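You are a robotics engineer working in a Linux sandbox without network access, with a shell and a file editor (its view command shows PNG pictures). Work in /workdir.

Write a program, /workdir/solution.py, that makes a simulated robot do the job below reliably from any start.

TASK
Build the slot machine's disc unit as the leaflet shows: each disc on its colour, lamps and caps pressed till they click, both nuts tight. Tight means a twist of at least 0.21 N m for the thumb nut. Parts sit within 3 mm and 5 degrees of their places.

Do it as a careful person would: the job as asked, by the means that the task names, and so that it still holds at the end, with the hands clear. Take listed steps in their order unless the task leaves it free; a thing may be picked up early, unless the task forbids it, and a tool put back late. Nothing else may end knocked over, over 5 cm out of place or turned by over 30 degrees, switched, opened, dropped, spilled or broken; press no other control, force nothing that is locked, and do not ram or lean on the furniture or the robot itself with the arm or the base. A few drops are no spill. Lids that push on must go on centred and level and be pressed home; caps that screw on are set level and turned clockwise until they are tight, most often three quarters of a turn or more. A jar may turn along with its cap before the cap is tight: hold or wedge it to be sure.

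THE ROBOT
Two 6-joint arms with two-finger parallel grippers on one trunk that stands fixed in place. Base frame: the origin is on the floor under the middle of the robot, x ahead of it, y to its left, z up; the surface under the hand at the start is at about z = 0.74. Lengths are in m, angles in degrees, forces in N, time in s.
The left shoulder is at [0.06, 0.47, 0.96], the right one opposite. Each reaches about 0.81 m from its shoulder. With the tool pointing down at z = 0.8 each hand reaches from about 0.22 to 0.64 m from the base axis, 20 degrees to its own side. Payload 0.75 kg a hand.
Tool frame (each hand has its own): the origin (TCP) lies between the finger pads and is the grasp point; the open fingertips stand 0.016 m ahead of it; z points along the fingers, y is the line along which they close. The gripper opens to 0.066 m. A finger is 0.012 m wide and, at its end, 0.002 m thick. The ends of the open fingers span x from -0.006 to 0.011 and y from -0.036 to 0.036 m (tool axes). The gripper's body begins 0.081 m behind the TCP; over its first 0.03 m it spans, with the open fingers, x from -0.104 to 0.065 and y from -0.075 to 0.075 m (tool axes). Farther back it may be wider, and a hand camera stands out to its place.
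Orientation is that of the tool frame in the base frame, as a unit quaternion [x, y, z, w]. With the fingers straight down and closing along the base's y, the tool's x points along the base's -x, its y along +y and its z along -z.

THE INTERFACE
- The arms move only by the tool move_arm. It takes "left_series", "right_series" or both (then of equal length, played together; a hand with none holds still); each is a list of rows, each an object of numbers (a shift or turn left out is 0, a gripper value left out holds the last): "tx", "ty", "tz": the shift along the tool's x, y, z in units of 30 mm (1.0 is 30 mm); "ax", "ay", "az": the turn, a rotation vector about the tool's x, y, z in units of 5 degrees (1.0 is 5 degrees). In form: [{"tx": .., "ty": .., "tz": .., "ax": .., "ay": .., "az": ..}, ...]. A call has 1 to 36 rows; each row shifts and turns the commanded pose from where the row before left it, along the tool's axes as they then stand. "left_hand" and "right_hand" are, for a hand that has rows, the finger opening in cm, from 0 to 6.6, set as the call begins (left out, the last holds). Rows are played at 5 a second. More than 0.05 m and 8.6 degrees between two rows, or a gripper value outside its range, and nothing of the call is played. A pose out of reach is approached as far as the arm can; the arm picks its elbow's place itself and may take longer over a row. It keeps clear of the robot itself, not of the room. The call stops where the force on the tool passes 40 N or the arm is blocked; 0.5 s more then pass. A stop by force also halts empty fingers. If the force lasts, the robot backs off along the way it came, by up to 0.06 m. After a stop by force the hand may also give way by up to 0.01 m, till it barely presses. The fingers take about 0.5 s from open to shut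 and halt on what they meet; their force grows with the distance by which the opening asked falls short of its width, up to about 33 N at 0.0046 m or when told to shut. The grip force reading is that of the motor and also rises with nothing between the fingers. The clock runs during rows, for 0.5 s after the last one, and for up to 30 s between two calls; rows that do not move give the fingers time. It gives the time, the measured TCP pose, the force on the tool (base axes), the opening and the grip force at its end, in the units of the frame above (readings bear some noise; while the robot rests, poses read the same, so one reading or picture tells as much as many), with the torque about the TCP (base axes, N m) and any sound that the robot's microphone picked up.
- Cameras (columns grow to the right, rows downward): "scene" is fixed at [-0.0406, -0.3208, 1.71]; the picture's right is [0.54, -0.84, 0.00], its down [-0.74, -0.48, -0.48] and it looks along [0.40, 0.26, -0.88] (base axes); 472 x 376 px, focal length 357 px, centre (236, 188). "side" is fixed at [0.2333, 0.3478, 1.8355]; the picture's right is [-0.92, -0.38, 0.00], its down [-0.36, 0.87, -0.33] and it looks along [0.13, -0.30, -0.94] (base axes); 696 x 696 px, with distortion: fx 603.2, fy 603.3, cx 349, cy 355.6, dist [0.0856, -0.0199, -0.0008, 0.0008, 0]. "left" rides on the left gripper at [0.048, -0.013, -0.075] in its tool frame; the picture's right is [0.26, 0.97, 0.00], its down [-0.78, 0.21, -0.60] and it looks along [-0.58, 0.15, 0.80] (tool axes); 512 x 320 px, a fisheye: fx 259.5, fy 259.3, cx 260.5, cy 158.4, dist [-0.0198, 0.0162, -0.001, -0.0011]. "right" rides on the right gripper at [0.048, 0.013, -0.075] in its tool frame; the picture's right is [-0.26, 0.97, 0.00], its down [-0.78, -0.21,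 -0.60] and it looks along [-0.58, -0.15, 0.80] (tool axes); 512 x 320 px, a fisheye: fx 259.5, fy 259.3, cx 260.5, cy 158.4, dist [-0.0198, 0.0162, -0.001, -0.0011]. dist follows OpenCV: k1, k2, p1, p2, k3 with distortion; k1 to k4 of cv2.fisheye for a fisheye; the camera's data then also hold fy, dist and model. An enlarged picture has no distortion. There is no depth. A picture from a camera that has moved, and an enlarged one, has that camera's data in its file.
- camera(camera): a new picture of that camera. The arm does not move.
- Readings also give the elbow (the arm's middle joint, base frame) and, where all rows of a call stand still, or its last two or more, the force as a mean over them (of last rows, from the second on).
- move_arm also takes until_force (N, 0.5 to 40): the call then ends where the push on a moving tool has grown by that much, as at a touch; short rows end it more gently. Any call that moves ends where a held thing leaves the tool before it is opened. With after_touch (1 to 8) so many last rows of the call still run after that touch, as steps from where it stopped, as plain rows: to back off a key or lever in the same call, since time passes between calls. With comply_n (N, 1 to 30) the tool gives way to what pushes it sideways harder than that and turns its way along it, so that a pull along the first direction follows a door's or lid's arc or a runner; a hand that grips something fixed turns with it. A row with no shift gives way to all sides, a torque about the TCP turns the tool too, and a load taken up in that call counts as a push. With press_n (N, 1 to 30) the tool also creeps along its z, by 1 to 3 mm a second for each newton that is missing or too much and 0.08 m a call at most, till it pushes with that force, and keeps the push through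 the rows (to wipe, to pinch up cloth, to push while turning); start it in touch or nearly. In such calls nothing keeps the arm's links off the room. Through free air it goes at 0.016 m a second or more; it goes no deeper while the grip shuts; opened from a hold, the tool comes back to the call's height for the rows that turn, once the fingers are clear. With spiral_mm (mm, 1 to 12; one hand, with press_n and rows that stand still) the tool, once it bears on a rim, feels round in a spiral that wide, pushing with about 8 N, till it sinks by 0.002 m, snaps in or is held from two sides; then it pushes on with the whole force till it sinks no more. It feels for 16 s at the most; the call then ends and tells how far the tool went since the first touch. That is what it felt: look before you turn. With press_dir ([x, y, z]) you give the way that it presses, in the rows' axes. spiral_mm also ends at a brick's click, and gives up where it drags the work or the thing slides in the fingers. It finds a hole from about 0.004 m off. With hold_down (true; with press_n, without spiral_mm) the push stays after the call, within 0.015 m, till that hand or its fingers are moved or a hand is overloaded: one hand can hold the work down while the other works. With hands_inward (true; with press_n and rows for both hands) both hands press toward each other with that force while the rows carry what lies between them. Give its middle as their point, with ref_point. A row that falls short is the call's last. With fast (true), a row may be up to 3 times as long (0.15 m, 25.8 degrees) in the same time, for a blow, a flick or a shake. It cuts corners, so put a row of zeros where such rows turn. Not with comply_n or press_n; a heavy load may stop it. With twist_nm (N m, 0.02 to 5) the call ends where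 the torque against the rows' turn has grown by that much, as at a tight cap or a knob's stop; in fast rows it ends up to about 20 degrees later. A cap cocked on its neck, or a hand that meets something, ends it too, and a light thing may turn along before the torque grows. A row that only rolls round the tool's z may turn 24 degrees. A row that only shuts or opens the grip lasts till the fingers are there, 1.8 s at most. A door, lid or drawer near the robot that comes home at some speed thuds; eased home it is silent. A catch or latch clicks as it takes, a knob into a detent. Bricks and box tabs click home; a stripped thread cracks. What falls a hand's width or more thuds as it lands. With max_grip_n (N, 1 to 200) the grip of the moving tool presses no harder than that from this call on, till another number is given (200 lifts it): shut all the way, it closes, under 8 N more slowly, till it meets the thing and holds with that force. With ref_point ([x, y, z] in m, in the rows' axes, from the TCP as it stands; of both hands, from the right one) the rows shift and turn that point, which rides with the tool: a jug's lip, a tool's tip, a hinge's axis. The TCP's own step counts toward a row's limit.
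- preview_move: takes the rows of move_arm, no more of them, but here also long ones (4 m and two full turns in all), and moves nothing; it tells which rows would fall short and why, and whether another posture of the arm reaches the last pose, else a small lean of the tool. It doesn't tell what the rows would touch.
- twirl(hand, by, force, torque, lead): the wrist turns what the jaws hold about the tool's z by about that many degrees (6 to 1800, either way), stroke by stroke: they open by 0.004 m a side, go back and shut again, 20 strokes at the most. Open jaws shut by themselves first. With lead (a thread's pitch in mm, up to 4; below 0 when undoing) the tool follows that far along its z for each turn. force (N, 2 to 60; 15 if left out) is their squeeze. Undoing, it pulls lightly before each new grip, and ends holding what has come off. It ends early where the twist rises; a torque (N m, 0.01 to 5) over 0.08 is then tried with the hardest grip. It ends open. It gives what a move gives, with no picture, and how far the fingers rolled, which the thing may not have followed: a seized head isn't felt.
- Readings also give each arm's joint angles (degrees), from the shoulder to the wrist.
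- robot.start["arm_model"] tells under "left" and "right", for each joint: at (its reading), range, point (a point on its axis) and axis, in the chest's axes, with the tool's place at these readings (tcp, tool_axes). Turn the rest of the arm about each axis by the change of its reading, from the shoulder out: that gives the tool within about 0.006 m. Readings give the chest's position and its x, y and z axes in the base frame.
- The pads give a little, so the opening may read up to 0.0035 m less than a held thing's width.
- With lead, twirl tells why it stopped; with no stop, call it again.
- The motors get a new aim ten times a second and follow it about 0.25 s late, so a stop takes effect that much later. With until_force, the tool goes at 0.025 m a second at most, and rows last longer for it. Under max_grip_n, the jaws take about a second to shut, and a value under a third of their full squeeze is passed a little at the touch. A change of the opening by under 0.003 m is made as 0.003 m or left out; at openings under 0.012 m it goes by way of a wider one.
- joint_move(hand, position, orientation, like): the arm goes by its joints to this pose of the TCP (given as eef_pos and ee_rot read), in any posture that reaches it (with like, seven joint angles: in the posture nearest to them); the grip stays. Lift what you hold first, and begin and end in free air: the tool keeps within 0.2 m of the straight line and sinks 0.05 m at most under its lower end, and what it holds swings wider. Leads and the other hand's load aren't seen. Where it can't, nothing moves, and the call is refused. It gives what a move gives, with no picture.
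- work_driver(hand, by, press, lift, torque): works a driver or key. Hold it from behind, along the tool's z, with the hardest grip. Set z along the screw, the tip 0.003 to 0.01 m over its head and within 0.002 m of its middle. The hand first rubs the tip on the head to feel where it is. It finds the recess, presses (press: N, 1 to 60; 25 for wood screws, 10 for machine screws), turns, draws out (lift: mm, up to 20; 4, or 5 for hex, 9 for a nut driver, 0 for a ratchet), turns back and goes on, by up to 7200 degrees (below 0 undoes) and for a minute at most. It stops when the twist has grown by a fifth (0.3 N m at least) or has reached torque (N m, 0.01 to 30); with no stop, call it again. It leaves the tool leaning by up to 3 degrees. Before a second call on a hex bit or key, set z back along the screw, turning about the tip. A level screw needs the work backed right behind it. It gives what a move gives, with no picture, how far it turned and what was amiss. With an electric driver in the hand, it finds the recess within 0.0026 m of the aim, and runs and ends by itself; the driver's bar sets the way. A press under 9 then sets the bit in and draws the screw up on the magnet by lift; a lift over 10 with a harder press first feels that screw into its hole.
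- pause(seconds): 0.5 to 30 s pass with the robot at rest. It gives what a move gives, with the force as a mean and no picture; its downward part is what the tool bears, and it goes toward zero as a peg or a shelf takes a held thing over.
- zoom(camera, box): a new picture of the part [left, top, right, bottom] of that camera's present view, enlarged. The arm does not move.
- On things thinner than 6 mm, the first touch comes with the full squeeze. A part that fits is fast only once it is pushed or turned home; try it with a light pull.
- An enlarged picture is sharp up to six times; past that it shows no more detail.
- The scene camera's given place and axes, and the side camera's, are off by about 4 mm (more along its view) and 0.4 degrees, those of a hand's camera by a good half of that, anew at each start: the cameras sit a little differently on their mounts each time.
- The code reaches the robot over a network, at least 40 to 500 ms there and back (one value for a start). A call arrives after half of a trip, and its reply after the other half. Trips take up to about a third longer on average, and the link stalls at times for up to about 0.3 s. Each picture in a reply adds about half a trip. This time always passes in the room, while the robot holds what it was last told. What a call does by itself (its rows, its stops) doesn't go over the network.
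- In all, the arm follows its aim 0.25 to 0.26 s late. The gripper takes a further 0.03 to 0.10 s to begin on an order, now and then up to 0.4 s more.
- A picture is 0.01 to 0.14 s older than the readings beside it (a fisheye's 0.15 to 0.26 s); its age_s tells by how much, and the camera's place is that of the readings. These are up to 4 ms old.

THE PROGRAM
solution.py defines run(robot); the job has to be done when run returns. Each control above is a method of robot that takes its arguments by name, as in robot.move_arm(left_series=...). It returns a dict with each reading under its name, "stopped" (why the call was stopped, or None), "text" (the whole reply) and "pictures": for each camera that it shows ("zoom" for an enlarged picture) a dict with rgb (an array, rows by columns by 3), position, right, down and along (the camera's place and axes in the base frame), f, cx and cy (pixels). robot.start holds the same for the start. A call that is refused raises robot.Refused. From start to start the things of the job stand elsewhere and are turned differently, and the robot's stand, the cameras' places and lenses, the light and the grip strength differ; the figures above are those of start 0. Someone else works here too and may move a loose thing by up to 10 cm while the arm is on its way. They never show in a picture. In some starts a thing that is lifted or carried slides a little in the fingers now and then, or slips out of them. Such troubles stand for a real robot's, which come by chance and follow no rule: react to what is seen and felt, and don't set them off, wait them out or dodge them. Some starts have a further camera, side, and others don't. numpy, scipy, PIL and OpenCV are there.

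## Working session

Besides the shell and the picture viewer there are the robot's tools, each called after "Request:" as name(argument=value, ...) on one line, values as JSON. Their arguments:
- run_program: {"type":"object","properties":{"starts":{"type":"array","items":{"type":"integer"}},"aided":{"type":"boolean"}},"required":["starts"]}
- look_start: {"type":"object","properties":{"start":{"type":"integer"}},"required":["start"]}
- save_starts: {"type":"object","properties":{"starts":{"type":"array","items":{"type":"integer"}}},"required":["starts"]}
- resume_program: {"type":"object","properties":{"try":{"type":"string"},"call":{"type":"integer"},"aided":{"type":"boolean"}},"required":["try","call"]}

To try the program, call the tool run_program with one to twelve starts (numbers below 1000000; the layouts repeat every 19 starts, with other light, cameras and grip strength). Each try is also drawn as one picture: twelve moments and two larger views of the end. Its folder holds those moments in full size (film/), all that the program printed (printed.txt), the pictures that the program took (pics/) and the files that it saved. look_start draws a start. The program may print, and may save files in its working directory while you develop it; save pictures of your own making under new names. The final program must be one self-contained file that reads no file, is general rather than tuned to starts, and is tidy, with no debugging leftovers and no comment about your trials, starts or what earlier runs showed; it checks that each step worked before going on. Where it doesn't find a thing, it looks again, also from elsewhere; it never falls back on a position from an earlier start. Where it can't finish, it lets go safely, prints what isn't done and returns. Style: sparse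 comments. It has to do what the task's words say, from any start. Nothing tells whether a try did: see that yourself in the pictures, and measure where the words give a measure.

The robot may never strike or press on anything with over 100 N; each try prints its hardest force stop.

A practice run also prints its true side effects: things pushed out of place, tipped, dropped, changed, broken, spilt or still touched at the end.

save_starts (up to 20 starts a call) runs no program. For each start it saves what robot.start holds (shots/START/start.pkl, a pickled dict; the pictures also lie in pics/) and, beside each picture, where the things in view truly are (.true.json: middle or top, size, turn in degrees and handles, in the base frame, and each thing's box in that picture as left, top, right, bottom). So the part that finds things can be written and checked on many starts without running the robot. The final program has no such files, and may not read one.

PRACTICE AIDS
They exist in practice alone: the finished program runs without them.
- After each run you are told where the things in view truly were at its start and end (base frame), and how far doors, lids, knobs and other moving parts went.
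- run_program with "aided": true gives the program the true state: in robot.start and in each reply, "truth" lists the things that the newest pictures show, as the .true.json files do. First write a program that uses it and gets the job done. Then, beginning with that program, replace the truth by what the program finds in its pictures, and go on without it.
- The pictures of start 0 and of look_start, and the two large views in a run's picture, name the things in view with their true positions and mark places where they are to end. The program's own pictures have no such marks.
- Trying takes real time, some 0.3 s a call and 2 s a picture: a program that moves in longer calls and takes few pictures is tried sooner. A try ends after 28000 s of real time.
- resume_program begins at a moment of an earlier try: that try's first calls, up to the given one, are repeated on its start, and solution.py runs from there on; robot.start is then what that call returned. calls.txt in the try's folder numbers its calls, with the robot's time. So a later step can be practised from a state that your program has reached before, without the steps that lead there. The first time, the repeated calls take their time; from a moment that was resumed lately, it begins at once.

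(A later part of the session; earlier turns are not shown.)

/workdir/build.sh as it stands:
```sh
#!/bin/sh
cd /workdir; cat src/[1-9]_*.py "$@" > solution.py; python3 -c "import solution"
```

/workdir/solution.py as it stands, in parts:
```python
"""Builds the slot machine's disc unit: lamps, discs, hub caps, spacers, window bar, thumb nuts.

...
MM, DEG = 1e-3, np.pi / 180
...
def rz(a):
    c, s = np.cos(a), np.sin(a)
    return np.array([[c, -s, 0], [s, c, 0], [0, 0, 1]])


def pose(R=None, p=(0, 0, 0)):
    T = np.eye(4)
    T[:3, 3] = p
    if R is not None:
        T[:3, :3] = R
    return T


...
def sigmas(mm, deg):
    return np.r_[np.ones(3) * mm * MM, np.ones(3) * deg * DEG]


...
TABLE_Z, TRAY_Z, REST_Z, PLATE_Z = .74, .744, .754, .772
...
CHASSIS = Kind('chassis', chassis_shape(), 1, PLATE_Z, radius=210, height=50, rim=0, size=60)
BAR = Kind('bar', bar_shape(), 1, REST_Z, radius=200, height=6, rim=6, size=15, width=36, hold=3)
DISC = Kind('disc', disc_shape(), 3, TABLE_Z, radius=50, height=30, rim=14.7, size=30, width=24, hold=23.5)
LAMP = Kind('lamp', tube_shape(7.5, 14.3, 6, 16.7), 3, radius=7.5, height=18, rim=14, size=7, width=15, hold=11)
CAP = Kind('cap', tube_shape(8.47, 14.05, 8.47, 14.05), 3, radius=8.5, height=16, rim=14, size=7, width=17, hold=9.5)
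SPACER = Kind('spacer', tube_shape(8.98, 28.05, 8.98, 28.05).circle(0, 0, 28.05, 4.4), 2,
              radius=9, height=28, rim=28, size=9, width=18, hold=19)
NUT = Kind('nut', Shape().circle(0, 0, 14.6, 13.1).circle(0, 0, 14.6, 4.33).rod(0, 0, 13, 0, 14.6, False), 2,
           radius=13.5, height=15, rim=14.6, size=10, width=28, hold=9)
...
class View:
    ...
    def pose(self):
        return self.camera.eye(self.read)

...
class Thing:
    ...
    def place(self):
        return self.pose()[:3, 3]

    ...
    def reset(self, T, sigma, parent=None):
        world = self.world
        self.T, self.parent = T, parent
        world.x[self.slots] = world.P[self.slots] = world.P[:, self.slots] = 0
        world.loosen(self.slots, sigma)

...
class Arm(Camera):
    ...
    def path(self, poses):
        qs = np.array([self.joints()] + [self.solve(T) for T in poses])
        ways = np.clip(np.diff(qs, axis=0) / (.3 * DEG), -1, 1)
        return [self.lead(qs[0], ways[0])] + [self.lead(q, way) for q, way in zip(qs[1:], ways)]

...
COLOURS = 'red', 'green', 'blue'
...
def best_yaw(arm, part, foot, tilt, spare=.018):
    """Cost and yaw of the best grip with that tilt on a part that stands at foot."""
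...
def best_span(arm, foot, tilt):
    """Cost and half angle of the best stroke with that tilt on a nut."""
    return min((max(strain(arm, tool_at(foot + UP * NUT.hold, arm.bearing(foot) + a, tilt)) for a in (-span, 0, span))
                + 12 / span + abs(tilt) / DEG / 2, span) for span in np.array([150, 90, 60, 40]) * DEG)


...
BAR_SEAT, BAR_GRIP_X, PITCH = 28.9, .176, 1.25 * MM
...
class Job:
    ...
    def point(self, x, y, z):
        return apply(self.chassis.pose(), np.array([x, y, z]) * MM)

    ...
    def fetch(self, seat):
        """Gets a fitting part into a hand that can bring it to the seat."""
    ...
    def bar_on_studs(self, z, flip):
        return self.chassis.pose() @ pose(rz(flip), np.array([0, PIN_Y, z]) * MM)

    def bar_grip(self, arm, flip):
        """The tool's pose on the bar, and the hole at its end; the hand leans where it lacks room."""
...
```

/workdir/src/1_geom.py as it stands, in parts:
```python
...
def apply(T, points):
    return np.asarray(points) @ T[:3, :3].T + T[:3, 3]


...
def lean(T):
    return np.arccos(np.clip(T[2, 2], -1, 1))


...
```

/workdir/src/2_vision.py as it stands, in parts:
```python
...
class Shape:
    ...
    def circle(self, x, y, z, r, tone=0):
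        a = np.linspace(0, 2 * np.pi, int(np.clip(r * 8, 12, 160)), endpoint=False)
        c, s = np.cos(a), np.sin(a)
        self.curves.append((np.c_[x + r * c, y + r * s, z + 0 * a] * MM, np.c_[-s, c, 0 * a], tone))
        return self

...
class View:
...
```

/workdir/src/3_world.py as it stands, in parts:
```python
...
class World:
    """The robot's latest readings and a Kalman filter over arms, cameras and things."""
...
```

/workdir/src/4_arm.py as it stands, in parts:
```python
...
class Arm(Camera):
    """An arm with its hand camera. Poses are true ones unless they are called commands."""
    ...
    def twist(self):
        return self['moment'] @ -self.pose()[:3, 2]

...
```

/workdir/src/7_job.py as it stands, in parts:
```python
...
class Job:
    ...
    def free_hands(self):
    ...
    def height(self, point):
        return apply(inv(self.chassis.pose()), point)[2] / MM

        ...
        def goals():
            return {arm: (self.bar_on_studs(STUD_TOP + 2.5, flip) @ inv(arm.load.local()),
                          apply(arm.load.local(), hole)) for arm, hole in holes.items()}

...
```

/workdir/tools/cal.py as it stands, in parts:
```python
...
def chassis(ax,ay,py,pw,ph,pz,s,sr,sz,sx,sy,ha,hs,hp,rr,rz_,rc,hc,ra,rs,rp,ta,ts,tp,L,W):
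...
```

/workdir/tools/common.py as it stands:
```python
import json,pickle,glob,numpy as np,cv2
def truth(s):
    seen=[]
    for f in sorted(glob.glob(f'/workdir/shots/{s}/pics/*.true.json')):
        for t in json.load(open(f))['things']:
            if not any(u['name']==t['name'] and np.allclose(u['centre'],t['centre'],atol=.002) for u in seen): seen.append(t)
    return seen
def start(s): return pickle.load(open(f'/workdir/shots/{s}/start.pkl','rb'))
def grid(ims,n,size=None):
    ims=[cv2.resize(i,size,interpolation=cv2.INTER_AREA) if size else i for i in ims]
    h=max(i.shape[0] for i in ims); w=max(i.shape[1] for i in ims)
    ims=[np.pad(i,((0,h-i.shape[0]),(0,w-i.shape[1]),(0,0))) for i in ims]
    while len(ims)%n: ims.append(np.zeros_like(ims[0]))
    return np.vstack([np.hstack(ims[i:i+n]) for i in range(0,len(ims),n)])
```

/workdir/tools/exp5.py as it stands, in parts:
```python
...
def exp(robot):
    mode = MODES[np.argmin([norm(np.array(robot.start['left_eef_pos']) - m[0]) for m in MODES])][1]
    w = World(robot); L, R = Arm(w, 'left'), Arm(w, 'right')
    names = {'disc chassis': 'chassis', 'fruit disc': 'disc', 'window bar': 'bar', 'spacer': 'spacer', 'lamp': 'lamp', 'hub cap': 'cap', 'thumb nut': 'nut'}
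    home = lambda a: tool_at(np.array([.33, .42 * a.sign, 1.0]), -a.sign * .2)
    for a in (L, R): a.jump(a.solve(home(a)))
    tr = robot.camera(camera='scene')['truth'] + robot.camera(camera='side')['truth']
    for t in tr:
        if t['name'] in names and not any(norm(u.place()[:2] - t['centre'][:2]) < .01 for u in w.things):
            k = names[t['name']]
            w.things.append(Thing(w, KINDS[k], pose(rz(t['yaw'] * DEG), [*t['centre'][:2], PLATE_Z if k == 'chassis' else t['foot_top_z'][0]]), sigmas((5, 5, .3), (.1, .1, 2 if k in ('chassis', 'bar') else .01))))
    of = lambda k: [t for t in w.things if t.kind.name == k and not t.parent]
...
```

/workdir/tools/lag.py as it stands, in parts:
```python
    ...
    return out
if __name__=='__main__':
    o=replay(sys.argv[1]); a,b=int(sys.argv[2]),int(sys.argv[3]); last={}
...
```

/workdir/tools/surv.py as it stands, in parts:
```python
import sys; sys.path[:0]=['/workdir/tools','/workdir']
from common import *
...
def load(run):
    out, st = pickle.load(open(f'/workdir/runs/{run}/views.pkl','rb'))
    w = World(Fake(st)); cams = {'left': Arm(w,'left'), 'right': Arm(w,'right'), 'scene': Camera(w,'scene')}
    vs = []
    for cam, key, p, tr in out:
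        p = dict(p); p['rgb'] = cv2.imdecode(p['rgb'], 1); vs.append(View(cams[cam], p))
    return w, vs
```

```bash
cd /workdir && cat > tools/plan.py <<'E'
import sys, time; sys.path[:0]=['/workdir/tools','/workdir']
from common import *
import solution as S
from solution import *
class Fake:
    class Refused(Exception): pass
    def __init__(s, start): s.start = start
NAMES={'disc chassis':CHASSIS,'window bar':BAR,'fruit disc':DISC,'lamp':LAMP,'hub cap':CAP,'spacer':SPACER,'thumb nut':NUT}
def make(s):
    job=Job(Fake(start(s)))
    for t in truth(s):
        k=NAMES.get(t['name'])
        if not k: continue
        th=[m for m in job.finder.missing if m.kind is k][0]
        th.reset(pose(rz(t['yaw']*DEG),(*t['centre'][:2],k.ground)),sigmas(1,.1))
        job.finder.missing.remove(th); job.world.things.append(th)
    job.rest.reset(job.bar.pose(),sigmas(1,.1)); job.world.things.append(job.rest)
    for seat,c in zip(job.seats[3:6],COLOURS): seat.colour=c
    return job
if __name__=='__main__':
  for s in map(int,sys.argv[1:]):
    job=make(s); out=[]
    if job.finder.missing: print(s,'missing',*map(str,job.finder.missing))
    def pick(arm,part,tilt):
        out.append('%s%+.0f(%.0f)'%(arm.name[0],tilt/DEG,best_yaw(arm,part,part.place(),tilt)[0])); arm.load=part; arm.tilt=tilt
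        if part.place()[2]<REST_Z: job.vacated.append(part.place())
    def set_down(arm,spot):
        out.append('>%.2f,%.2f,%.0f>'%(spot[0],spot[1],spot[2]*1e3-740)); arm.load.reset(pose(p=spot),sigmas(1,.1)); arm.load=None
    job.pick,job.set_down=pick,set_down
    t0=time.process_time(); worst=0
    for seat in job.seats:
        t1=time.process_time()
        out.append(' |'+seat.kind.name[:2]+' ')
        try:
            if seat.kind is BAR:
                bar=job.bar; flip=np.pi*(bar.pose()[:3,0]@job.chassis.pose()[:3,0]<0)
                for arm in job.arms:
                    G,_=job.bar_grip(arm,flip); out.append('%s[%.0f,%.0f]'%(arm.name[0],G[0,2]/DEG,G[1,2]/DEG))
                bar.reset(inv(job.chassis.pose())@job.bar_on_studs(BAR_SEAT,flip),sigmas(1,.1),job.chassis)
            else:
                arm=job.fetch(seat); seat.part=arm.load; arm.load=None
                foot=job.point(seat.x,seat.y,seat.z)
                out.append('(%.0f)'%(best_span(arm,foot,arm.tilt) if seat.kind is NUT else best_yaw(arm,seat.part,foot,arm.tilt,.012))[0])
                seat.part.reset(pose(p=np.array([seat.x,seat.y,seat.z])*MM),sigmas(1,.1),job.chassis)
        except Exception as e: out.append('FAIL '+repr(e))
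        worst=max(worst,time.process_time()-t1)
    print(s,'cpu %.1f/%.1f'%(time.process_time()-t0,worst),''.join(out))
E
python3 tools/plan.py $(seq 0 18)
```

```text
0 cpu 5.3/1.3  |la r+10(1)(1) |la r+35(4)(10) |la r+0(0)>0.30,-0.05,20>l+20(1)(2) |di l+45(6)(11) |di l+30(3)(2) |di l+10(0)(1) |ca r+5(1)(0) |ca r+30(3)(2) |ca r-5(0)>0.30,-0.05,20>l+10(0)(1) |sp r+0(0)(0) |sp r-5(0)>0.30,-0.05,20>l+10(0)(0) |ba l[10,6]r[-0,0] |nu r+0(0)(5) |nu r+20(5)>0.38,0.04,0>l+0(0)(13)
1 cpu 4.9/1.2  |la r+10(0)>0.33,0.03,20>l+0(0)(0) |la r+35(3)(5) |la r+15(1)(1) |di l+0(0)(0) |di l+5(0)(0) |di l+25(2)(2) |ca r+10(0)>0.33,0.03,20>l+0(0)(0) |ca r+40(5)(7) |ca r+20(1)(2) |sp r+10(0)>0.33,0.03,20>l+0(0)(0) |sp r+5(0)(0) |ba l[-10,0]r[-0,3] |nu r+20(2)>0.35,0.08,0>l+0(2)(5) |nu r+0(0)(5)
2 cpu 5.3/1.4  |la r+5(0)>0.27,-0.02,20>l+0(0)(0) |la r+30(3)(3) |la r+5(0)(0) |di l-5(0)(0) |di l+10(3)(0) |di l+30(3)(2) |ca r+0(0)>0.27,-0.02,20>l+0(0)(0) |ca r+35(4)(4) |ca r+10(0)(0) |sp r+0(0)>0.27,-0.02,20>l+0(0)(0) |sp r+0(0)(0) |ba l[-10,-23]r[-0,0] |nu r+5(0)>0.32,0.01,0>l+0(0)(5) |nu r+0(0)(5)
3 cpu 4.8/1.5  |la r+0(0)>0.27,-0.03,20>l+5(0)(0) |la r+40(5)(9) |la r+15(1)(1) |di l+0(0)(0) |di l+5(0)(0) |di l+30(4)(2) |ca r+0(0)>0.27,-0.03,20>l+5(0)(0) |ca r+45(6)(10) |ca r+20(2)(1) |sp l+40(8)(5) |sp r+0(0)(0) |ba l[0,0]r[-0,0] |nu r+0(0)>0.32,0.00,0>l+0(1)(5) |nu r+0(1)(5)
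4 cpu 4.5/1.0  |la r+40(5)(8) |la r+20(2)(1) |la r+5(0)(0) |di l+15(2)(1) |di l+30(3)(3) |di l+5(0)>0.31,-0.00,20>r+5(0)(0) |ca r+45(5)(11) |ca r+25(3)(2) |ca r+5(0)(0) |sp r+0(0)>0.31,-0.00,20>l+0(0)(0) |sp r+0(0)(0) |ba l[0,0]r[-0,0] |nu r+5(1)>0.36,0.00,0>l+0(2)(5) |nu r+0(1)(5)
5 cpu 7.0/1.8  |la r+0(0)>0.25,0.00,20>l+0(0)(0) |la r+20(2)(2) |la r+5(0)(0) |di l-5(0)(0) |di l+5(0)(0) |di l+25(2)(2) |ca r+0(0)>0.25,0.00,20>l+0(0)(0) |ca r+25(3)(2) |ca r+0(0)(0) |sp r+0(0)>0.25,0.00,20>l+0(0)(0) |sp r+0(0)(0) |ba l[0,0]FAIL Failed('the right hand has no grip on the bar') |nu r+0(0)>0.25,0.00,20>l+0(0)(5) |nu r+0(0)(5)
6 cpu 2.9/1.1  |la r+25(2)(2) |la r+5(0)(0) |la r+0(0)(0) |di l+15(5)(1) |di l+35(4)(4) |di l+0(0)>0.28,0.04,20>r+5(0)(0) |ca r+30(3)(4) |ca r+15(1)(1) |ca r+0(0)(0) |sp r+40(5)(9) |sp r+0(0)(0) |ba l[0,0]r[-0,0] |nu r+5(0)>0.34,-0.00,0>l+0(1)(5) |nu r+0(0)(5)
7 cpu 4.6/1.1  |la r+0(0)>0.28,-0.00,20>l+0(0)(0) |la r+30(3)(4) |la r+5(0)(1) |di l+5(0)(0) |di l+20(2)(1) |di l+35(3)(5) |ca r+0(0)>0.28,-0.00,20>l+5(0)(0) |ca r+35(4)(5) |ca r+15(2)(1) |sp r+0(0)>0.28,-0.00,20>l+0(0)(0) |sp r+0(0)(0) |ba l[0,0]r[-0,0] |nu r+10(2)>0.35,0.03,0>l+0(0)(5) |nu r+0(1)(5)
8 cpu 6.4/1.2  |la r+35(4)(5) |la r+0(0)>0.34,-0.10,20>l+30(2)(3) |la r+0(0)>0.35,-0.02,20>l+20(1)(1) |di l+35(4)(3) |di l+20(2)(1) |di l+20(1)(1) |ca r+20(2)(2) |ca r+45(6)(11) |ca r+0(0)>0.35,-0.02,20>l+10(0)(1) |sp r+10(1)(0) |sp r+0(0)>0.35,-0.02,20>l+15(1)(1) |ba l[0,12]r[-10,3] |nu r+0(0)(11) |nu r+10(3)>0.39,-0.01,0>l+15(1)(27)
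9 cpu 5.3/1.4  |la r+0(0)>0.29,-0.00,20>l+0(0)(0) |la r+25(2)(2) |la r+5(0)(0) |di l+0(1)(1) |di l+20(2)(1) |di l+35(4)(7) |ca r+0(0)>0.29,-0.00,20>l+5(0)(0) |ca r+30(3)(3) |ca r+5(0)(0) |sp r+0(0)>0.29,-0.00,20>l+0(0)(0) |sp r+0(0)(0) |ba l[0,0]r[-0,0] |nu r+10(1)>0.35,0.03,0>l+0(0)(5) |nu r+0(0)(5)
10 cpu 3.2/1.3  |la r+15(2)(1) |la r+0(0)(0) |la r+0(0)(0) |di l+15(3)(1) |di l+35(4)(4) |di l+25(2)>0.25,-0.11,20>r+0(0)(0) |ca r+20(3)(1) |ca r+0(0)(0) |ca r-5(0)(0) |sp r+30(3)(4) |sp r-5(0)(0) |ba l[0,0]r[-0,-3] |nu r-5(0)>0.30,-0.03,0>l+0(1)(5) |nu r-5(2)(7)
11 cpu 5.0/1.1  |la r+5(0)>0.27,0.02,20>l+5(0)(0) |la r+25(2)(2) |la r+10(0)(0) |di l+10(3)(0) |di l+30(3)(2) |di l+0(0)>0.27,0.02,20>r+10(0)(0) |ca r+0(0)>0.27,0.02,20>l+10(0)(0) |ca r+30(3)(3) |ca r+10(0)(0) |sp r+0(0)>0.27,0.02,20>l+0(0)(0) |sp r+0(0)(0) |ba l[0,0]r[-0,0] |nu r+10(0)>0.34,0.04,0>l+0(0)(5) |nu r+0(0)(5)
12 cpu 5.3/1.4  |la r+25(3)(3) |la r+0(0)(1) |la r-5(0)(0) |di l+5(0)(0) |di l+20(2)(2) |di l+40(4)(10) |ca r+30(3)(4) |ca r+10(3)(0) |ca r-5(0)(0) |sp r-5(0)>0.25,-0.03,20>l+0(0)(0) |sp r-10(1)(0) |ba l[0,0]r[10,-23] |nu r-15(1)>0.29,-0.04,0>l+0(3)(5) |nu r-20(2)(16)
13 cpu 3.8/1.1  |la r+35(4)(5) |la r+15(2)(1) |la r+0(0)(0) |di l+15(1)(1) |di l+35(4)(4) |di l+35(4)>0.33,-0.08,20>r+5(0)(0) |ca r+40(4)(7) |ca r+20(3)(1) |ca r+0(0)(0) |sp r+0(0)>0.33,-0.05,20>l+15(1)(1) |sp r-5(0)(0) |ba l[0,0]r[-0,0] |nu r+20(3)>0.38,0.04,0>l+0(0)(5) |nu r-5(2)(7)
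14 cpu 4.1/1.3  |la r+35(4)(7) |la r+15(1)(1) |la r+5(0)(0) |di l+0(0)(0) |di l-10(1)(1) |di l+20(2)(1) |ca r+40(5)(9) |ca r+20(2)(1) |ca r+0(0)(0) |sp r-10(0)>0.22,-0.03,20>l-5(1)(0) |sp r+0(0)(0) |ba l[0,-15]r[-0,-15] |nu r-5(0)>0.26,0.02,0>l+0(2)(5) |nu r+0(0)(5)
15 cpu 5.5/1.9  |la r+20(3)(1) |la r-5(0)(1) |la r-5(0)(1) |di l+5(0)(0) |di l+25(3)(2) |di l+45(6)(12) |ca r+25(3)(2) |ca r-5(0)(1) |ca r-5(0)(0) |sp r+35(5)(7) |sp r-15(1)(1) |ba l[0,0]r[10,-20] |nu r-15(12)>0.29,-0.04,0>l+5(1)(7) |nu r-25(5)(21)
16 cpu 6.1/1.5  |la r+0(0)>0.31,0.01,20>l+0(0)(0) |la r+35(4)(4) |la r+10(1)(0) |di l-5(0)(0) |di l+5(1)(1) |di l+25(2)(3) |ca r+0(0)>0.31,0.01,20>l+0(0)(0) |ca r+40(5)(6) |ca r+15(1)(1) |sp r+0(0)>0.31,0.01,20>l+0(0)(0) |sp r+0(0)(0) |ba l[0,0]r[-0,0] |nu r+10(1)>0.35,0.03,0>l+0(0)(5) |nu r+0(0)(5)
17 cpu 4.2/1.4  |la r+40(5)(8) |la r+15(1)(1) |la r+5(0)(0) |di l+0(0)(0) |di l+10(2)(1) |di l+30(3)(3) |ca r+45(6)(10) |ca r+20(2)(1) |ca r+0(0)(0) |sp r+0(0)>0.24,0.00,20>l+0(0)(0) |sp r-5(0)(0) |ba l[0,-3]r[-0,-3] |nu r-5(0)>0.29,-0.02,0>l+0(0)(5) |nu r+0(2)(5)
18 cpu 5.3/1.4  |la r+5(0)>0.34,0.01,20>l+5(0)(0) |la r+35(4)(6) |la r+10(1)(1) |di l+15(1)(1) |di l+25(3)(2) |di l+35(4)(5) |ca r+5(0)>0.34,0.01,20>l+15(1)(1) |ca r+40(4)(7) |ca r+15(2)(1) |sp r+5(0)>0.34,0.01,20>l+5(0)(0) |sp r+0(0)(0) |ba l[0,3]r[-0,0] |nu r+25(3)>0.40,0.06,0>l+0(0)(5) |nu r+0(1)(5)
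```

```bash
cd /workdir && cat > src/dev.py <<'E'


import pickle, time, traceback, io, zlib, base64, builtins
np.set_printoptions(precision=1, suppress=True, linewidth=200)
U = np.array([1e3] * 3 + [57.3] * 3)
DEV = SimpleNamespace(n=0, t=0, calls=[], truth=None, depth=0, checks={})
TRUE_NAMES = {'chassis': 'disc chassis', 'bar': 'window bar', 'disc': 'fruit disc', 'lamp': 'lamp', 'cap': 'hub cap', 'spacer': 'spacer', 'nut': 'thumb nut'}
TRUE_MID = {'chassis': .009, 'bar': .003, 'disc': .015, 'lamp': .009, 'cap': .008, 'spacer': .014, 'nut': .0073}
class Spy:
    def __init__(s, robot): s.r = robot; s.start = robot.start; s.Refused = robot.Refused
    def __getattr__(s, name):
        def call(**k):
            DEV.n += 1
            try: r = getattr(s.r, name)(**k)
            except s.Refused as e: log('REFUSED', name, e); raise
            if r.get('truth'): DEV.truth = r['truth']
            DEV.t = r.get('t', DEV.t)
            odd = {a: b for a, b in r.items() if b and a not in ('text', 't', 'pictures', 'truth', 'taken') and not a.startswith(('left_', 'right_', 'chest')) and 'joints allow' not in a and 'times; it has' not in a and 'stops so far' not in a}
            if odd: log('ODD', name, odd)
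            if 'out of reach' in r['text']: log('ODD out of reach')
            if name != 'zoom': DEV.calls.append((DEV.n, name, k, {a: b for a, b in r.items() if a not in ('pictures', 'text', 'truth')}))
            return r
        return call
def log(*a):
    with open('log.txt', 'a') as f: builtins.print('#%d t%.0f' % (DEV.n, DEV.t), ' ' * DEV.depth, *a, file=f)
def print(*a):
    log('PRINT', *a); builtins.print('#%d' % DEV.n, *a)
def off_truth(thing, T):
    name = thing.kind.name
    things = DEV.truth['things'] if isinstance(DEV.truth, dict) else DEV.truth
    c = [t for t in things or [] if t['name'] == TRUE_NAMES.get(name)]
    if not c: return ''
    mid = apply(T, (0, 0, TRUE_MID[name]))
    t = min(c, key=lambda t: norm(mid - t['centre']))
    return 'err %s z %.3f tilt %.1f/%s' % ((mid - t['centre']) * 1e3, t['centre'][2], lean(T) / DEG, t.get('tilt'))
_match = World.match
def match(self, view, thing, doubt=None, blocked=True):
    f = _match(self, view, thing, doubt, blocked)
    if f.count:
        log('fit', thing, '%.2f n%d s%.1f' % (f.score, f.count, f.surprise), f.x * U, off_truth(thing, view.pose() @ f.M))
        if not hasattr(view, 'drawn'): view.drawn = np.ascontiguousarray((255 * (view.rgb[..., ::-1] / 255.) ** .8).astype(np.uint8))
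        for p, g in zip(f.uv, f.good): cv2.circle(view.drawn, tuple(int(v) for v in np.rint(p.clip(-999, 999) * 8)), 4, (0, 255, 0) if g else (0, 0, 255), -1, cv2.LINE_AA, 3)
        cv2.imwrite('v%04d.jpg' % view.n, view.drawn)
    elif f.total or thing.parent is None or isinstance(thing.parent, Arm): log('fit', thing, 'nothing', f.total)
    return f
World.match = match
_view = View.__init__
def view_init(self, *a):
    _view(self, *a); self.n = DEV.n
    if DEV.n: cv2.imwrite('v%04d.jpg' % self.n, self.rgb[..., ::-1])
View.__init__ = view_init
_approach = approach
def approach(goals, *a, **k):
    n = DEV.n; ok = _approach(goals, *a, **k)
    log('approach', (DEV.n - n) // 3, ok, *[(apply(arm.pose(), p) - apply(T, p)) * 1e3 for arm, (T, p) in goals.items()])
    return ok
def show(a):
    if isinstance(a, Arm): return a.name
    if isinstance(a, float): return '%.3g' % a
    if isinstance(a, np.ndarray): return str(a * 1e3) if a.ndim == 1 else 'T'
    if callable(a) or isinstance(a, dict): return '.'
    return str(a).replace('mm along the chassis', '')
def state(job):
    return ' '.join('%s w%.1f g%.0f F%s Mz%.2f h%.1f' % (arm.name[0], arm['grip_width'] * 1e3, arm['grasp_force'], arm['force'], arm.twist(), job.height(arm.load.place())) for arm in job.arms if arm.load)
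def traced(name):
    f = getattr(Job, name)
    def g(self, *a, **k):
        log('>' + name, *map(show, a)); DEV.depth += 1
        try: r = f(self, *a, **k)
        finally: DEV.depth -= 1
        log('<' + name, '' if r is None else show(r), state(self))
        return r
    setattr(Job, name, g)
for _n in 'survey calibrate mount pick close_on set_down thread lower press push_home see_seated carry_bar thread_bar wind tighten regrip let_go stand_up'.split():
    if hasattr(Job, _n): traced(_n)
_twist = Arm.twist
class Saver(pickle.Pickler):
    def persistent_id(s, o):
        if isinstance(o, Spy): return 'robot'
        if isinstance(o, Kind) and o.name.upper() in globals(): return o.name.upper()
        if isinstance(o, type) and globals().get(o.__name__) is o: return o.__name__
        if isinstance(o, np.ndarray) and o.ndim == 3: return 'none'
class Loader(pickle.Unpickler):
    def persistent_load(s, i): return DEV.robot if i == 'robot' else None if i == 'none' else globals()[i]
_attempt = Job.attempt
def attempt(self, step, *a):
    if a:
        i = self.seats.index(a[0])
        b = io.BytesIO(); Saver(b).dump(self); DEV.checks[i] = (DEV.n, zlib.compress(b.getvalue())); log('CHECK seat', i, 'call', DEV.n)
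        if i >= globals().get('STOP_AT', 99): return False
    return _attempt(self, step, *a)
Job.attempt = attempt
_run = run
def run(robot):
    t = time.process_time(); DEV.robot = Spy(robot)
    try:
        if 'RESUME' in globals():
            i, DEV.n, blob = RESUME
            job = Loader(io.BytesIO(zlib.decompress(base64.b64decode(blob)))).load()
            job.world.reading = robot.start if 'left_eef_pos' in robot.start else job.world.reading
            if 'resumed' in globals(): return resumed(job)
            left = job.seats[i:]
            while left and job.attempt(job.mount, left[0]): left.pop(0)
            job.free_hands(); print('left', len(left))
        else: _run(DEV.robot)
    except Exception: print(traceback.format_exc()); raise
    finally:
        pickle.dump(DEV.calls, open('calls.pkl', 'wb')); pickle.dump(DEV.checks, open('checks.pkl', 'wb')); log('cpu', time.process_time() - t)
E
cat > tools/resume.py <<'E'
import sys,pickle,base64
run,i=sys.argv[1],int(sys.argv[2])
n,b=pickle.load(open(f'/workdir/runs/{run}/checks.pkl','rb'))[i]
open('/tmp/resume.py','w').write(f'\nRESUME = {i}, {n}, {base64.b64encode(b)!r}\n'+(f'STOP_AT = {sys.argv[3]}\n' if len(sys.argv)>3 else ''))
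print('call',n)
E
echo 'STOP_AT = 4' > /tmp/stop.py; ./build.sh src/dev.py /tmp/stop.py
```

```text
(no output)
```

Request:
run_program(starts=[6,9,4], aided=true)

```text
start 6: the program ran to its end; ended at 400 s after 399 calls; force stops 1, the hardest at 40 N; side effects: none; picture: runs/020_start6/film.png
truly, at the start (base frame, m): disc chassis middle [0.472, -0.058, 0.781], turned -83.0 degrees; fruit disc middle [0.248, 0.373, 0.755], turned -151.0 degrees; fruit disc middle [0.267, 0.222, 0.755], turned -55.0 degrees; fruit disc middle [0.545, 0.363, 0.755], turned -132.0 degrees; window bar middle [0.311, -0.106, 0.757], turned -77.0 degrees; spacer middle [0.5, -0.361, 0.758], turned -90.0 degrees; spacer middle [0.5, -0.465, 0.758], turned -90.0 degrees; lamp middle [0.6, -0.362, 0.753], turned -90.0 degrees; hub cap middle [0.55, -0.361, 0.752], turned -90.0 degrees; lamp middle [0.6, -0.414, 0.753], turned -90.0 degrees; hub cap middle [0.55, -0.413, 0.752], turned -90.0 degrees; lamp middle [0.6, -0.466, 0.753], turned -90.0 degrees; hub cap middle [0.55, -0.465, 0.752], turned -90.0 degrees; thumb nut middle [0.45, -0.361, 0.751], turned -90.0 degrees; thumb nut middle [0.45, -0.465, 0.751], turned -90.0 degrees; parts tray middle [0.525, -0.413, 0.746], turned -90.0 degrees
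truly, at the end (base frame, m): disc chassis middle [0.466, -0.152, 0.781], turned -68.0 degrees; fruit disc middle [0.248, 0.373, 0.755], turned -151.0 degrees; fruit disc middle [0.267, 0.222, 0.755], turned -55.0 degrees; fruit disc middle [0.545, 0.363, 0.755], turned -132.0 degrees; window bar middle [0.325, -0.159, 0.757], turned -83.0 degrees; spacer middle [0.481, -0.405, 0.758], turned -89.0 degrees; spacer middle [0.484, -0.508, 0.758], turned -89.0 degrees; lamp middle [0.395, -0.063, 0.783], turned -45.0 degrees; hub cap middle [0.532, -0.404, 0.752], turned -89.0 degrees; lamp middle [0.536, -0.441, 0.753], turned -109.0 degrees; hub cap middle [0.519, -0.475, 0.752], turned -87.0 degrees; lamp middle [0.37, -0.092, 0.747], turned -131.0 degrees; hub cap middle [0.534, -0.508, 0.752], turned -89.0 degrees; thumb nut middle [0.433, -0.409, 0.751], turned -89.0 degrees; thumb nut middle [0.434, -0.512, 0.751], turned -89.0 degrees; parts tray middle [0.511, -0.463, 0.746], turned -89.0 degrees
#87 Trouble: the lamp at -110 mm along the chassis is not on its peg
#178 Trouble: the lamp at -110 mm along the chassis does not go over its peg
#295 Trouble: the lamp at -110 mm along the chassis does not go over its peg
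#398 Trouble: the lamp is not where it was
#399 Not done: the lamp at -110 mm along the chassis; the lamp at +0 mm along the chassis; the lamp at +110 mm along the chassis; the disc at -110 mm along the chassis; the disc at +0 mm along the chassis; the disc at +110 mm along the chassis; the cap at -110 mm along the chassis; the cap at +0 mm along the chassis; the cap at +110 mm along the chassis; the spacer at -185 mm along the chassis; the spacer at +185 mm along the chassis; the bar at +0 mm along the chassis; the nut at -185 mm along the chassis; the nut at +185 mm along the chassis

start 9: the program ran to its end; ended at 368 s after 230 calls; force stops 1, the hardest at 40 N; side effects: none; picture: runs/020_start9/film.png
truly, at the start (base frame, m): disc chassis middle [0.474, 0.023, 0.781], turned -98.0 degrees; fruit disc middle [0.3, 0.458, 0.755], turned 107.0 degrees; fruit disc middle [0.374, 0.312, 0.755], turned 93.0 degrees; fruit disc middle [0.615, 0.343, 0.755], turned -134.0 degrees; window bar middle [0.298, 0.037, 0.757], turned -96.0 degrees; spacer middle [0.441, -0.281, 0.758], turned -93.0 degrees; spacer middle [0.435, -0.384, 0.758], turned -93.0 degrees; lamp middle [0.541, -0.286, 0.753], turned -93.0 degrees; hub cap middle [0.491, -0.283, 0.752], turned -93.0 degrees; lamp middle [0.538, -0.338, 0.753], turned -93.0 degrees; hub cap middle [0.488, -0.335, 0.752], turned -93.0 degrees; lamp middle [0.535, -0.39, 0.753], turned -93.0 degrees; hub cap middle [0.485, -0.387, 0.752], turned -93.0 degrees; thumb nut middle [0.391, -0.278, 0.751], turned -93.0 degrees; thumb nut middle [0.385, -0.381, 0.751], turned -93.0 degrees; wooden rest middle [0.298, 0.037, 0.747], turned -96.0 degrees
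truly, at the end (base frame, m): disc chassis middle [0.474, 0.023, 0.781], turned -98.0 degrees; fruit disc middle [0.492, 0.132, 0.798], turned 72.0 degrees; fruit disc middle [0.374, 0.312, 0.755], turned 93.0 degrees; fruit disc middle [0.615, 0.343, 0.755], turned -134.0 degrees; window bar middle [0.298, 0.037, 0.757], turned -96.0 degrees; spacer middle [0.441, -0.28, 0.758], turned -93.0 degrees; spacer middle [0.435, -0.384, 0.758], turned -93.0 degrees; lamp middle [0.429, -0.082, 0.783], turned -80.0 degrees; hub cap middle [0.491, -0.283, 0.752], turned -93.0 degrees; lamp middle [0.458, 0.136, 0.783], turned -6.0 degrees; hub cap middle [0.488, -0.335, 0.752], turned -93.0 degrees; lamp middle [0.443, 0.027, 0.783], turned -37.0 degrees; hub cap middle [0.485, -0.387, 0.752], turned -93.0 degrees; thumb nut middle [0.391, -0.278, 0.751], turned -93.0 degrees; thumb nut middle [0.385, -0.381, 0.751], turned -93.0 degrees; parts tray middle [0.463, -0.334, 0.746], turned -93.0 degrees
#110 Trouble: the lamp is not where it was
#153 Trouble: the lamp at +0 mm along the chassis is not home yet
#230 Not done: the disc at +0 mm along the chassis; the disc at +110 mm along the chassis; the cap at -110 mm along the chassis; the cap at +0 mm along the chassis; the cap at +110 mm along the chassis; the spacer at -185 mm along the chassis; the spacer at +185 mm along the chassis; the bar at +0 mm along the chassis; the nut at -185 mm along the chassis; the nut at +185 mm along the chassis

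start 4: the program ran to its end; ended at 223 s after 199 calls; force stops 0; side effects: none; picture: runs/020_start4/film.png
truly, at the start (base frame, m): disc chassis middle [0.495, -0.019, 0.781], turned -96.0 degrees; fruit disc middle [0.425, 0.4, 0.755], turned -100.0 degrees; fruit disc middle [0.373, 0.257, 0.755], turned -66.0 degrees; fruit disc middle [0.616, 0.385, 0.755], turned -153.0 degrees; window bar middle [0.3, -0.04, 0.757], turned -101.0 degrees; spacer middle [0.406, -0.341, 0.758], turned -107.0 degrees; spacer middle [0.375, -0.441, 0.758], turned -107.0 degrees; lamp middle [0.501, -0.371, 0.753], turned -107.0 degrees; hub cap middle [0.453, -0.356, 0.752], turned -107.0 degrees; lamp middle [0.486, -0.421, 0.753], turned -107.0 degrees; hub cap middle [0.438, -0.406, 0.752], turned -107.0 degrees; lamp middle [0.47, -0.471, 0.753], turned -107.0 degrees; hub cap middle [0.422, -0.456, 0.752], turned -107.0 degrees; thumb nut middle [0.358, -0.326, 0.751], turned -107.0 degrees; thumb nut middle [0.327, -0.426, 0.751], turned -107.0 degrees; wooden rest middle [0.3, -0.04, 0.747], turned -101.0 degrees
truly, at the end (base frame, m): disc chassis middle [0.495, -0.019, 0.781], turned -96.0 degrees; fruit disc middle [0.51, 0.09, 0.798], turned -66.0 degrees; fruit disc middle [0.373, 0.257, 0.755], turned -66.0 degrees; fruit disc middle [0.616, 0.385, 0.755], turned -153.0 degrees; window bar middle [0.3, -0.04, 0.757], turned -101.0 degrees; spacer middle [0.406, -0.341, 0.758], turned -107.0 degrees; spacer middle [0.375, -0.441, 0.758], turned -107.0 degrees; lamp middle [0.464, -0.016, 0.783], turned -26.0 degrees; hub cap middle [0.453, -0.356, 0.752], turned -107.0 degrees; lamp middle [0.476, 0.094, 0.783], turned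 -14.0 degrees; hub cap middle [0.438, -0.406, 0.752], turned -107.0 degrees; lamp middle [0.453, -0.125, 0.783], turned -84.0 degrees; hub cap middle [0.422, -0.456, 0.752], turned -107.0 degrees; thumb nut middle [0.358, -0.326, 0.751], turned -107.0 degrees; thumb nut middle [0.327, -0.426, 0.751], turned -107.0 degrees; parts tray middle [0.414, -0.398, 0.746], turned -107.0 degrees
#199 Not done: the disc at +0 mm along the chassis; the disc at +110 mm along the chassis; the cap at -110 mm along the chassis; the cap at +0 mm along the chassis; the cap at +110 mm along the chassis; the spacer at -185 mm along the chassis; the spacer at +185 mm along the chassis; the bar at +0 mm along the chassis; the nut at -185 mm along the chassis; the nut at +185 mm along the chassis
```

```bash
cd /workdir; cut -c1-150 runs/020_start6/log.txt | head -130
```

```text
#0 t0  >survey
#4 t4   fit chassis 0.85 n504 s2.0 [ 6.6 -6.  10.3  0.4  0.6  0.4] err [11.7  1.7 10.3] z 0.781 tilt 0.7/0
#4 t4   >calibrate left
#6 t7    fit fingers 1.00 n102 s0.8 [-0.  -1.3  0.6 -0.   0.   0.2] 
#8 t10    fit fingers 0.89 n75 s1.1 [ 0.2 -0.  -0.1  0.   0.   0.1] 
#10 t14    fit chassis 0.99 n459 s2.1 [-0.4 -7.1  4.5  0.4 -1.4  0.2] err [ 0.3 -6.   4.5] z 0.781 tilt 1.5/0
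#12 t17    fit chassis 0.97 n785 s1.0 [-0.1 -0.3  0.2 -0.1  0.  -0. ] err [-0.9  1.2  0.2] z 0.781 tilt 0.1/0
#12 t17   <calibrate T 
#12 t17   >calibrate right
#15 t22    fit fingers 1.00 n101 s1.8 [-2.3  1.5 -1.4 -0.2 -0.1  0.3] 
#17 t24    fit fingers 1.00 n82 s1.9 [ 0.1  0.  -0.2 -0.   0.  -0.2] 
#19 t28    fit chassis 0.95 n583 s1.5 [ 1.4 -1.7 -2.1  2.1 -1.4  4. ] err [-2.4 -0.1 -2.1] z 0.781 tilt 2.5/0
#21 t31    fit chassis 0.96 n698 s1.0 [ 0.1  0.2  0.   0.1 -0.1 -0. ] err [-1.3  0.6 -0. ] z 0.781 tilt 0.1/0
#21 t31   <calibrate T 
#25 t36   fit red disc 0.97 n593 s1.3 [ 1.   1.9 -1.5  0.1  0.2  0. ] err [-4.   0.9 -1.5] z 0.755 tilt 0.2/0
#25 t36   fit green disc 0.97 n593 s1.3 [ 1.   1.9 -1.5  0.1  0.2  0. ] err [-4.   0.9 -1.5] z 0.755 tilt 0.2/0
#25 t36   fit blue disc 0.97 n593 s1.3 [ 1.   1.9 -1.5  0.1  0.2  0. ] err [-4.   0.9 -1.5] z 0.755 tilt 0.2/0
#26 t36   fit lamp 0.39 n31 s0.4 [-4.  -2.4  1.1  0.  -0.   0. ] err [-389.5  742.6    1.1] z 0.753 tilt 0.0/0
#27 t36   fit lamp 0.33 n26 s1.4 [-17.8 -16.9  -3.    0.   -0.    0. ] err [-388.3  747.6   -3. ] z 0.753 tilt 0.0/0
#28 t36   fit lamp 0.29 n21 s0.9 [ 2.7 -0.9  3.5  0.   0.  -0. ] err [-322.8  750.1    3.5] z 0.753 tilt 0.0/0
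#29 t36   fit lamp 0.50 n18 s1.1 [19.2 11.2  0.2 -0.  -0.  -0. ] err [-39.3 702.2   0.2] z 0.753 tilt 0.0/0
#30 t36   fit lamp 0.40 n33 s1.3 [-5.3 24.6  1.6  0.  -0.   0. ] err [-389.3  742.6    1.6] z 0.753 tilt 0.0/0
#31 t36   fit spacer 0.46 n31 s2.9 [11.5 63.5  6.4  0.   0.   0. ] err [-202.   437.     6.4] z 0.758 tilt 0.0/0
#34 t42   fit bar 0.86 n272 s0.6 [-0.7 -2.  -0.4  0.   0.1  0.7] err [-2.9 -0.2 -0.4] z 0.757 tilt 0.1/0
#35 t42   fit lamp 1.00 n63 s0.3 [-1.9  1.6  0.7 -0.   0.  -0. ] err [-3.4  1.6  0.7] z 0.753 tilt 0.0/0
#36 t42   fit lamp 1.00 n64 s0.4 [-4.   0.5  1.3  0.  -0.   0. ] err [-4.   1.5  1.3] z 0.753 tilt 0.0/0
#37 t42   fit lamp 1.00 n66 s0.3 [-2.4  1.2  1.3 -0.   0.   0. ] err [-3.9  1.7  1.3] z 0.753 tilt 0.0/0
#38 t42   fit cap 0.97 n85 s0.6 [11.4  0.5 -1.3  0.  -0.   0. ] err [-1.6  0.5 -1.3] z 0.752 tilt 0.0/0
#39 t42   fit cap 0.98 n82 s0.7 [11.6 -2.4 -1.6  0.  -0.  -0. ] err [-1.5  0.1 -1.6] z 0.752 tilt 0.0/0
#40 t42   fit cap 0.98 n79 s0.8 [11.8 -3.9 -2.2  0.  -0.  -0. ] err [-1.2 -0.4 -2.2] z 0.752 tilt 0.0/0
#41 t42   fit spacer 0.99 n133 s0.7 [ 1.2 -0.6 -1.  -0.1  0.  -0. ] err [-2.3 -0.1 -1. ] z 0.758 tilt 0.1/0
#42 t42   fit spacer 1.00 n142 s0.5 [ 1.3  0.6 -0.7 -0.1  0.  -0. ] err [-2.2  0.6 -0.7] z 0.758 tilt 0.1/0
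#43 t42   fit nut 1.00 n113 s0.4 [ 1.3  0.7 -1.5 -0.   0.  -0. ] err [-1.7  0.7 -1.2] z 0.751 tilt 0.0/0
#44 t42   fit nut 1.00 n107 s0.4 [ 1.3 -0.5 -1.2 -0.   0.  -0. ] err [-1.7  0.  -0.9] z 0.751 tilt 0.0/0
#47 t49   fit red disc 0.95 n560 s0.6 [ 0.1 -1.4  0.2  0.1  0.1 -0. ] err [-1.9 -0.4  0.2] z 0.755 tilt 0.1/0
#48 t49   fit green disc 0.97 n514 s0.4 [ 1.8  0.4 -0.2  0.   0.  -0. ] err [-1.2 -0.6 -0.2] z 0.755 tilt 0.0/0
#48 t49  <survey  
#48 t49  CHECK seat 0 call 48
#48 t49  >mount the lamp at -110 
#48 t49   >pick right lamp 0.436
#51 t57    fit lamp 0.99 n106 s1.6 [ 1.  -2.7 -0.2 -0.2 -0.1 -0. ] err [-2.  -0.9  0.5] z 0.753 tilt 0.2/0
#57 t63    approach 2 True [0.8 0.3 1.1]
#59 t64    fit lamp 0.93 n99 s1.5 [-0.5  0.1 -0.3 -0.1  0.1 -0. ] err [-2.2  1.1 -0.3] z 0.753 tilt 0.1/0
#59 t64    >close_on right lamp
#61 t68    <close_on  r w14.3 g20 F[-2.2 -0.6  0.4] Mz0.00 h-27.8
#62 t69   <pick  r w14.3 g20 F[-1.1 -0.2 -3.7] Mz0.03 h12.1
#62 t69   >thread right the lamp at -110 
#64 t74    fit lamp 0.98 n50 s1.6 [ 1.  -1.4  0.  -0.4 -0.  -0. ] err [-1.3  0.7 -0.2] z 0.853 tilt 0.6/0
#64 t74    fit chassis 0.95 n385 s1.0 [ 0.3 -0.1 -0.2  0.  -0.  -0.1] err [-0.8  1.1 -0.1] z 0.781 tilt 0.1/0
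#76 t84    approach 4 True [-0.  -0.  -0.4]
#77 t84    fit lamp 0.96 n73 s0.5 [-0.2 -0.2 -0.2  0.5  0.1 -0. ] err [-1.7  0.4  0.4] z 0.792 tilt 0.7/1
#77 t84    fit chassis 0.91 n194 s3.4 [ 0.6 -0.7 -0.6 -0.1 -0.1  0.1] err [-1.4  0.5 -0.6] z 0.781 tilt 0.0/0
#78 t85    >lower . 2.2
#79 t86    <lower  r w14.3 g20 F[-2.9 -4.   7. ] Mz0.11 h3.4
#79 t86   <thread  r w14.3 g20 F[-2.9 -4.   7. ] Mz0.11 h3.4
#79 t86   >press right (13, 18, 23, 27) .
#83 t95    ODD move_arm {'stopped': 'stopped in row 5 (right hand): the force on the tool passed its limit at 40 N (the readings are from after the st
#83 t95   <press False r w14.3 g20 F[-1.9 -1.7  4.4] Mz-0.01 h-3.6
#83 t95   >let_go right chassis
#85 t97   <let_go  
#86 t99   >see_seated right the lamp at -110  6.6
#87 t99    fit chassis 0.88 n302 s3.1 [-0.5  0.4  0.4  0.   0.1 -0.2] err [-0.8  1.1  0.5] z 0.781 tilt 0.2/0
#87 t99    fit lamp 0.63 n36 s2.1 [ 0.2 -0.   1.9  1.  -0.9 -0. ] err [ 3.1  5.  -4.7] z 0.784 tilt 3.5/0
#87 t99  PRINT Trouble: the lamp at -110 mm along the chassis is not on its peg
#88 t104  >mount the lamp at -110 
#88 t104   >pick right lamp 0.436
#90 t108    fit lamp 0.97 n104 s0.5 [ 0.2 -0.3 -0.2 -0.   0.1 -0. ] err [-2.5  0.9  0.1] z 0.753 tilt 0.1/0
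#93 t110    approach 1 True [-0.3 -0.2 -0.6]
#95 t111    fit lamp 0.94 n101 s0.4 [0. 0. 0. 0. 0. 0.] err [-2.4  1.   0.2] z 0.753 tilt 0.1/0
#95 t111    >close_on right lamp
#97 t116    <close_on  r w14.3 g20 F[-1.8 -0.1  0.1] Mz-0.02 h-27.4
#98 t117   <pick  r w14.3 g20 F[-0.4 -0.1 -4.1] Mz-0.05 h11.7
#98 t117   >thread right the lamp at -110 
#100 t122    fit lamp 0.83 n39 s0.8 [-0.2 -0.8 -0.3  0.1  0.3 -0. ] err [-1.3  1.1  0.6] z 0.850 tilt 0.5/0
#100 t122    fit chassis 0.88 n343 s1.1 [-0.2  0.3  0.1  0.   0.  -0. ] err [-0.6  1.2  0.2] z 0.781 tilt 0.2/0
#112 t133    approach 4 False [4.3 2.1 8.6]
#113 t133    fit lamp 0.58 n40 s1.7 [-1.   0.7  0.7  0.2  1.8 -0. ] err [-1.7  0.1  0.3] z 0.802 tilt 1.3/10
#113 t133    fit lamp 0.90 n56 s1.5 [-1.7  1.7  0.9  7.9  6.7 -0. ] err [-1.5  0.2  0.4] z 0.802 tilt 9.3/10
#113 t133    fit chassis 0.69 n225 s1.4 [-0.1 -0.1  0.2  0.   0.  -0. ] err [-0.7  1.3  0.3] z 0.781 tilt 0.2/0
#125 t144    approach 4 False [2.5 2.6 8. ]
#126 t144    fit lamp 0.72 n44 s0.9 [-0.  -0.1  0.6 -0.   0.5 -0. ] err [-0.9  0.6 -0.4] z 0.802 tilt 0.7/8
#126 t144    fit chassis 0.68 n261 s2.0 [-0.1 -0.3  0.1  0.1  0.  -0.2] err [-1.1  1.3  0.2] z 0.781 tilt 0.2/0
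#129 t146    ODD joint_move {'heard': 'snap'}
#138 t154    approach 4 False [-1.5 -2.2 -6.5]
#139 t154    fit lamp 0.29 n18 s2.9 [ 0.1 -0.4  1.9  1.1  1.7 -0. ] err [-2.4 -0.4  5.4] z 0.783 tilt 2.6/0
#139 t154    fit lamp 0.87 n72 s2.9 [-0.2  0.1  8.5 -4.4 -3.6 -0. ] err [ 0.5  2.3 -5. ] z 0.800 tilt 5.0/16
#139 t154    fit chassis 0.20 n37 s1.4 [-0.7 -0.   0.1  0.   0.   0.1] err [-1.2  2.   0.2] z 0.781 tilt 0.1/0
#139 t154    fit chassis 0.26 n72 s1.8 [ 6.9 -4.   0.1 -0.   0.   1.1] err [-4.3 -5.9  0.1] z 0.781 tilt 0.1/0
#151 t165    approach 4 False [-3.5 -3.9 -4.1]
#152 t165    fit lamp 0.68 n49 s5.2 [ 1.4 -0.6 -3.7 -2.7 -2.4  0. ] err [-2.9 -0.5  2.1] z 0.783 tilt 2.3/0
#152 t165    fit chassis 0.58 n52 s3.0 [ 0.4 -0.8 -0.2 -0.  -0.   0.2] err [-0.9  0.8 -0.1] z 0.781 tilt 0.1/0
#164 t176    approach 4 False [-4.6 -3.  -7.4]
#165 t176    fit lamp 0.95 n60 s2.8 [ 1.2 -1.7 -1.9 -0.4 -0.7 -0. ] err [-0.7  0.8  0.7] z 0.783 tilt 0.6/0
#165 t176    fit chassis 0.75 n69 s4.6 [ 0.5 -1.2 -0.3 -0.1 -0.1  0.4] err [ 0.1  1.1 -0.2] z 0.781 tilt 0.0/0
#177 t186    approach 4 False [-3.7 -1.  -8.6]
#178 t186    fit lamp 0.95 n60 s1.9 [-0.9  0.7 -0.9 -0.2  0.3 -0. ] err [-1.5  0.5  0.5] z 0.783 tilt 0.7/1
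#178 t186    fit chassis 0.29 n25 s2.4 [1.1 0.  0.1 0.  0.  0.1] err [1.3 0.9 0.1] z 0.781 tilt 0.1/0
#178 t186    fit chassis 0.87 n94 s1.6 [ 0.7 -2.4  0.3  0.  -0.   1.1] err [-1.1  1.1  0.4] z 0.781 tilt 0.1/0
#178 t186  PRINT Trouble: the lamp at -110 mm along the chassis does not go over its peg
#179 t188  >set_down right [ 597.6 -465.1  744.3]
#180 t190   ODD move_arm {'stopped': 'stopped in row 7 (right hand): the arm was blocked; the commanded pose is now the measured one', 'stopped in row
#184 t198  >mount the lamp at -110 
#184 t198   >pick right lamp 0.436
#186 t202    fit lamp 0.96 n103 s1.1 [-0.1 -0.3 -1.   0.   0.   0. ] err [-2.9  1.  -0.3] z 0.753 tilt 0.1/0
#195 t210    approach 3 False [2.1 0.9 0.4]
#197 t211    fit lamp 0.95 n102 s2.3 [ 1.1  0.4  0.4  0.  -0.   0. ] err [-1.8  1.4  0.3] z 0.753 tilt 0.0/0
#200 t214    approach 1 True [ 0.4  0.3 -0.7]
#202 t214    fit lamp 0.88 n93 s1.8 [-0.8 -0.5  0.2 -0.   0.  -0. ] err [-2.7  0.8  0.4] z 0.753 tilt 0.0/0
#202 t214    >close_on right lamp
#204 t219    <close_on  r w14.1 g20 F[ 0.9  0.3 -0.1] Mz-0.07 h-27.4
#205 t220   <pick  r w14.1 g21 F[ 3.   1.3 -3.5] Mz-0.04 h13.3
#205 t220   >thread right the lamp at -110 
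#207 t225    fit lamp 0.93 n42 s2.1 [ 1.9  0.7  0.5  0.4 -0.2  0. ] err [-1.4  0.4 -0.3] z 0.853 tilt 0.1/1
#207 t225    fit chassis 0.15 n61 s1.3 [ 0.1  0.3 -0.1  0.  -0.  -0.1] err [14.2  9.1 -0. ] z 0.781 tilt 0.1/0
#207 t225    fit chassis 0.87 n344 s4.6 [  5.8 -15.7   0.1   0.    0.    4.7] err [-0.8  1.2  0.2] z 0.781 tilt 0.1/0
#219 t236    approach 4 False [4.8 1.3 7.3]
#220 t236    fit lamp 0.57 n39 s1.2 [-0.2 -0.3  0.4 -0.1  1.5 -0. ] err [-0.7  0.8 -0.4] z 0.801 tilt 1.0/14
#220 t236    fit lamp 0.92 n59 s2.1 [-1.8  1.7  0.9 10.9 11.  -0. ] err [-1.   0.6 -0.2] z 0.801 tilt 14.5/14
#220 t236    fit chassis 0.63 n183 s1.5 [-0.5 -0.   0.1  0.  -0.  -0.1] err [-1.   1.7  0.1] z 0.781 tilt 0.1/0
#232 t247    approach 4 False [3.2 1.8 4.8]
#233 t247    fit lamp 0.51 n35 s3.6 [-0.1  1.1  2.8 -1.6 -0.2  0. ] err [-0.6  2.6 -1.5] z 0.802 tilt 2.2/16
#233 t247    fit lamp 0.64 n41 s2.5 [-2.6  3.6  5.4  3.3  8.1 -0. ] err [-2.3  1.3  0.9] z 0.802 tilt 8.1/16
#233 t247    fit chassis 0.62 n229 s2.7 [-0.1  0.8  0.2 -0.  -0.   0.3] err [0.1 2.1 0.2] z 0.781 tilt 0.1/0
#234 t247    REFUSED joint_move it found no way there; nothing moved
#235 t249    ODD move_arm {'right hand out of reach, approached as far as the arm can': "row 2 (row 2: the arm can't take that pose from this posture;
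#235 t249    ODD out of reach
#238 t253    REFUSED joint_move it found no way there; nothing moved
#241 t255    REFUSED joint_move it found no way there; nothing moved
#243 t256    REFUSED joint_move it found no way there; nothing moved
#245 t258    REFUSED joint_move it found no way there; nothing moved
```

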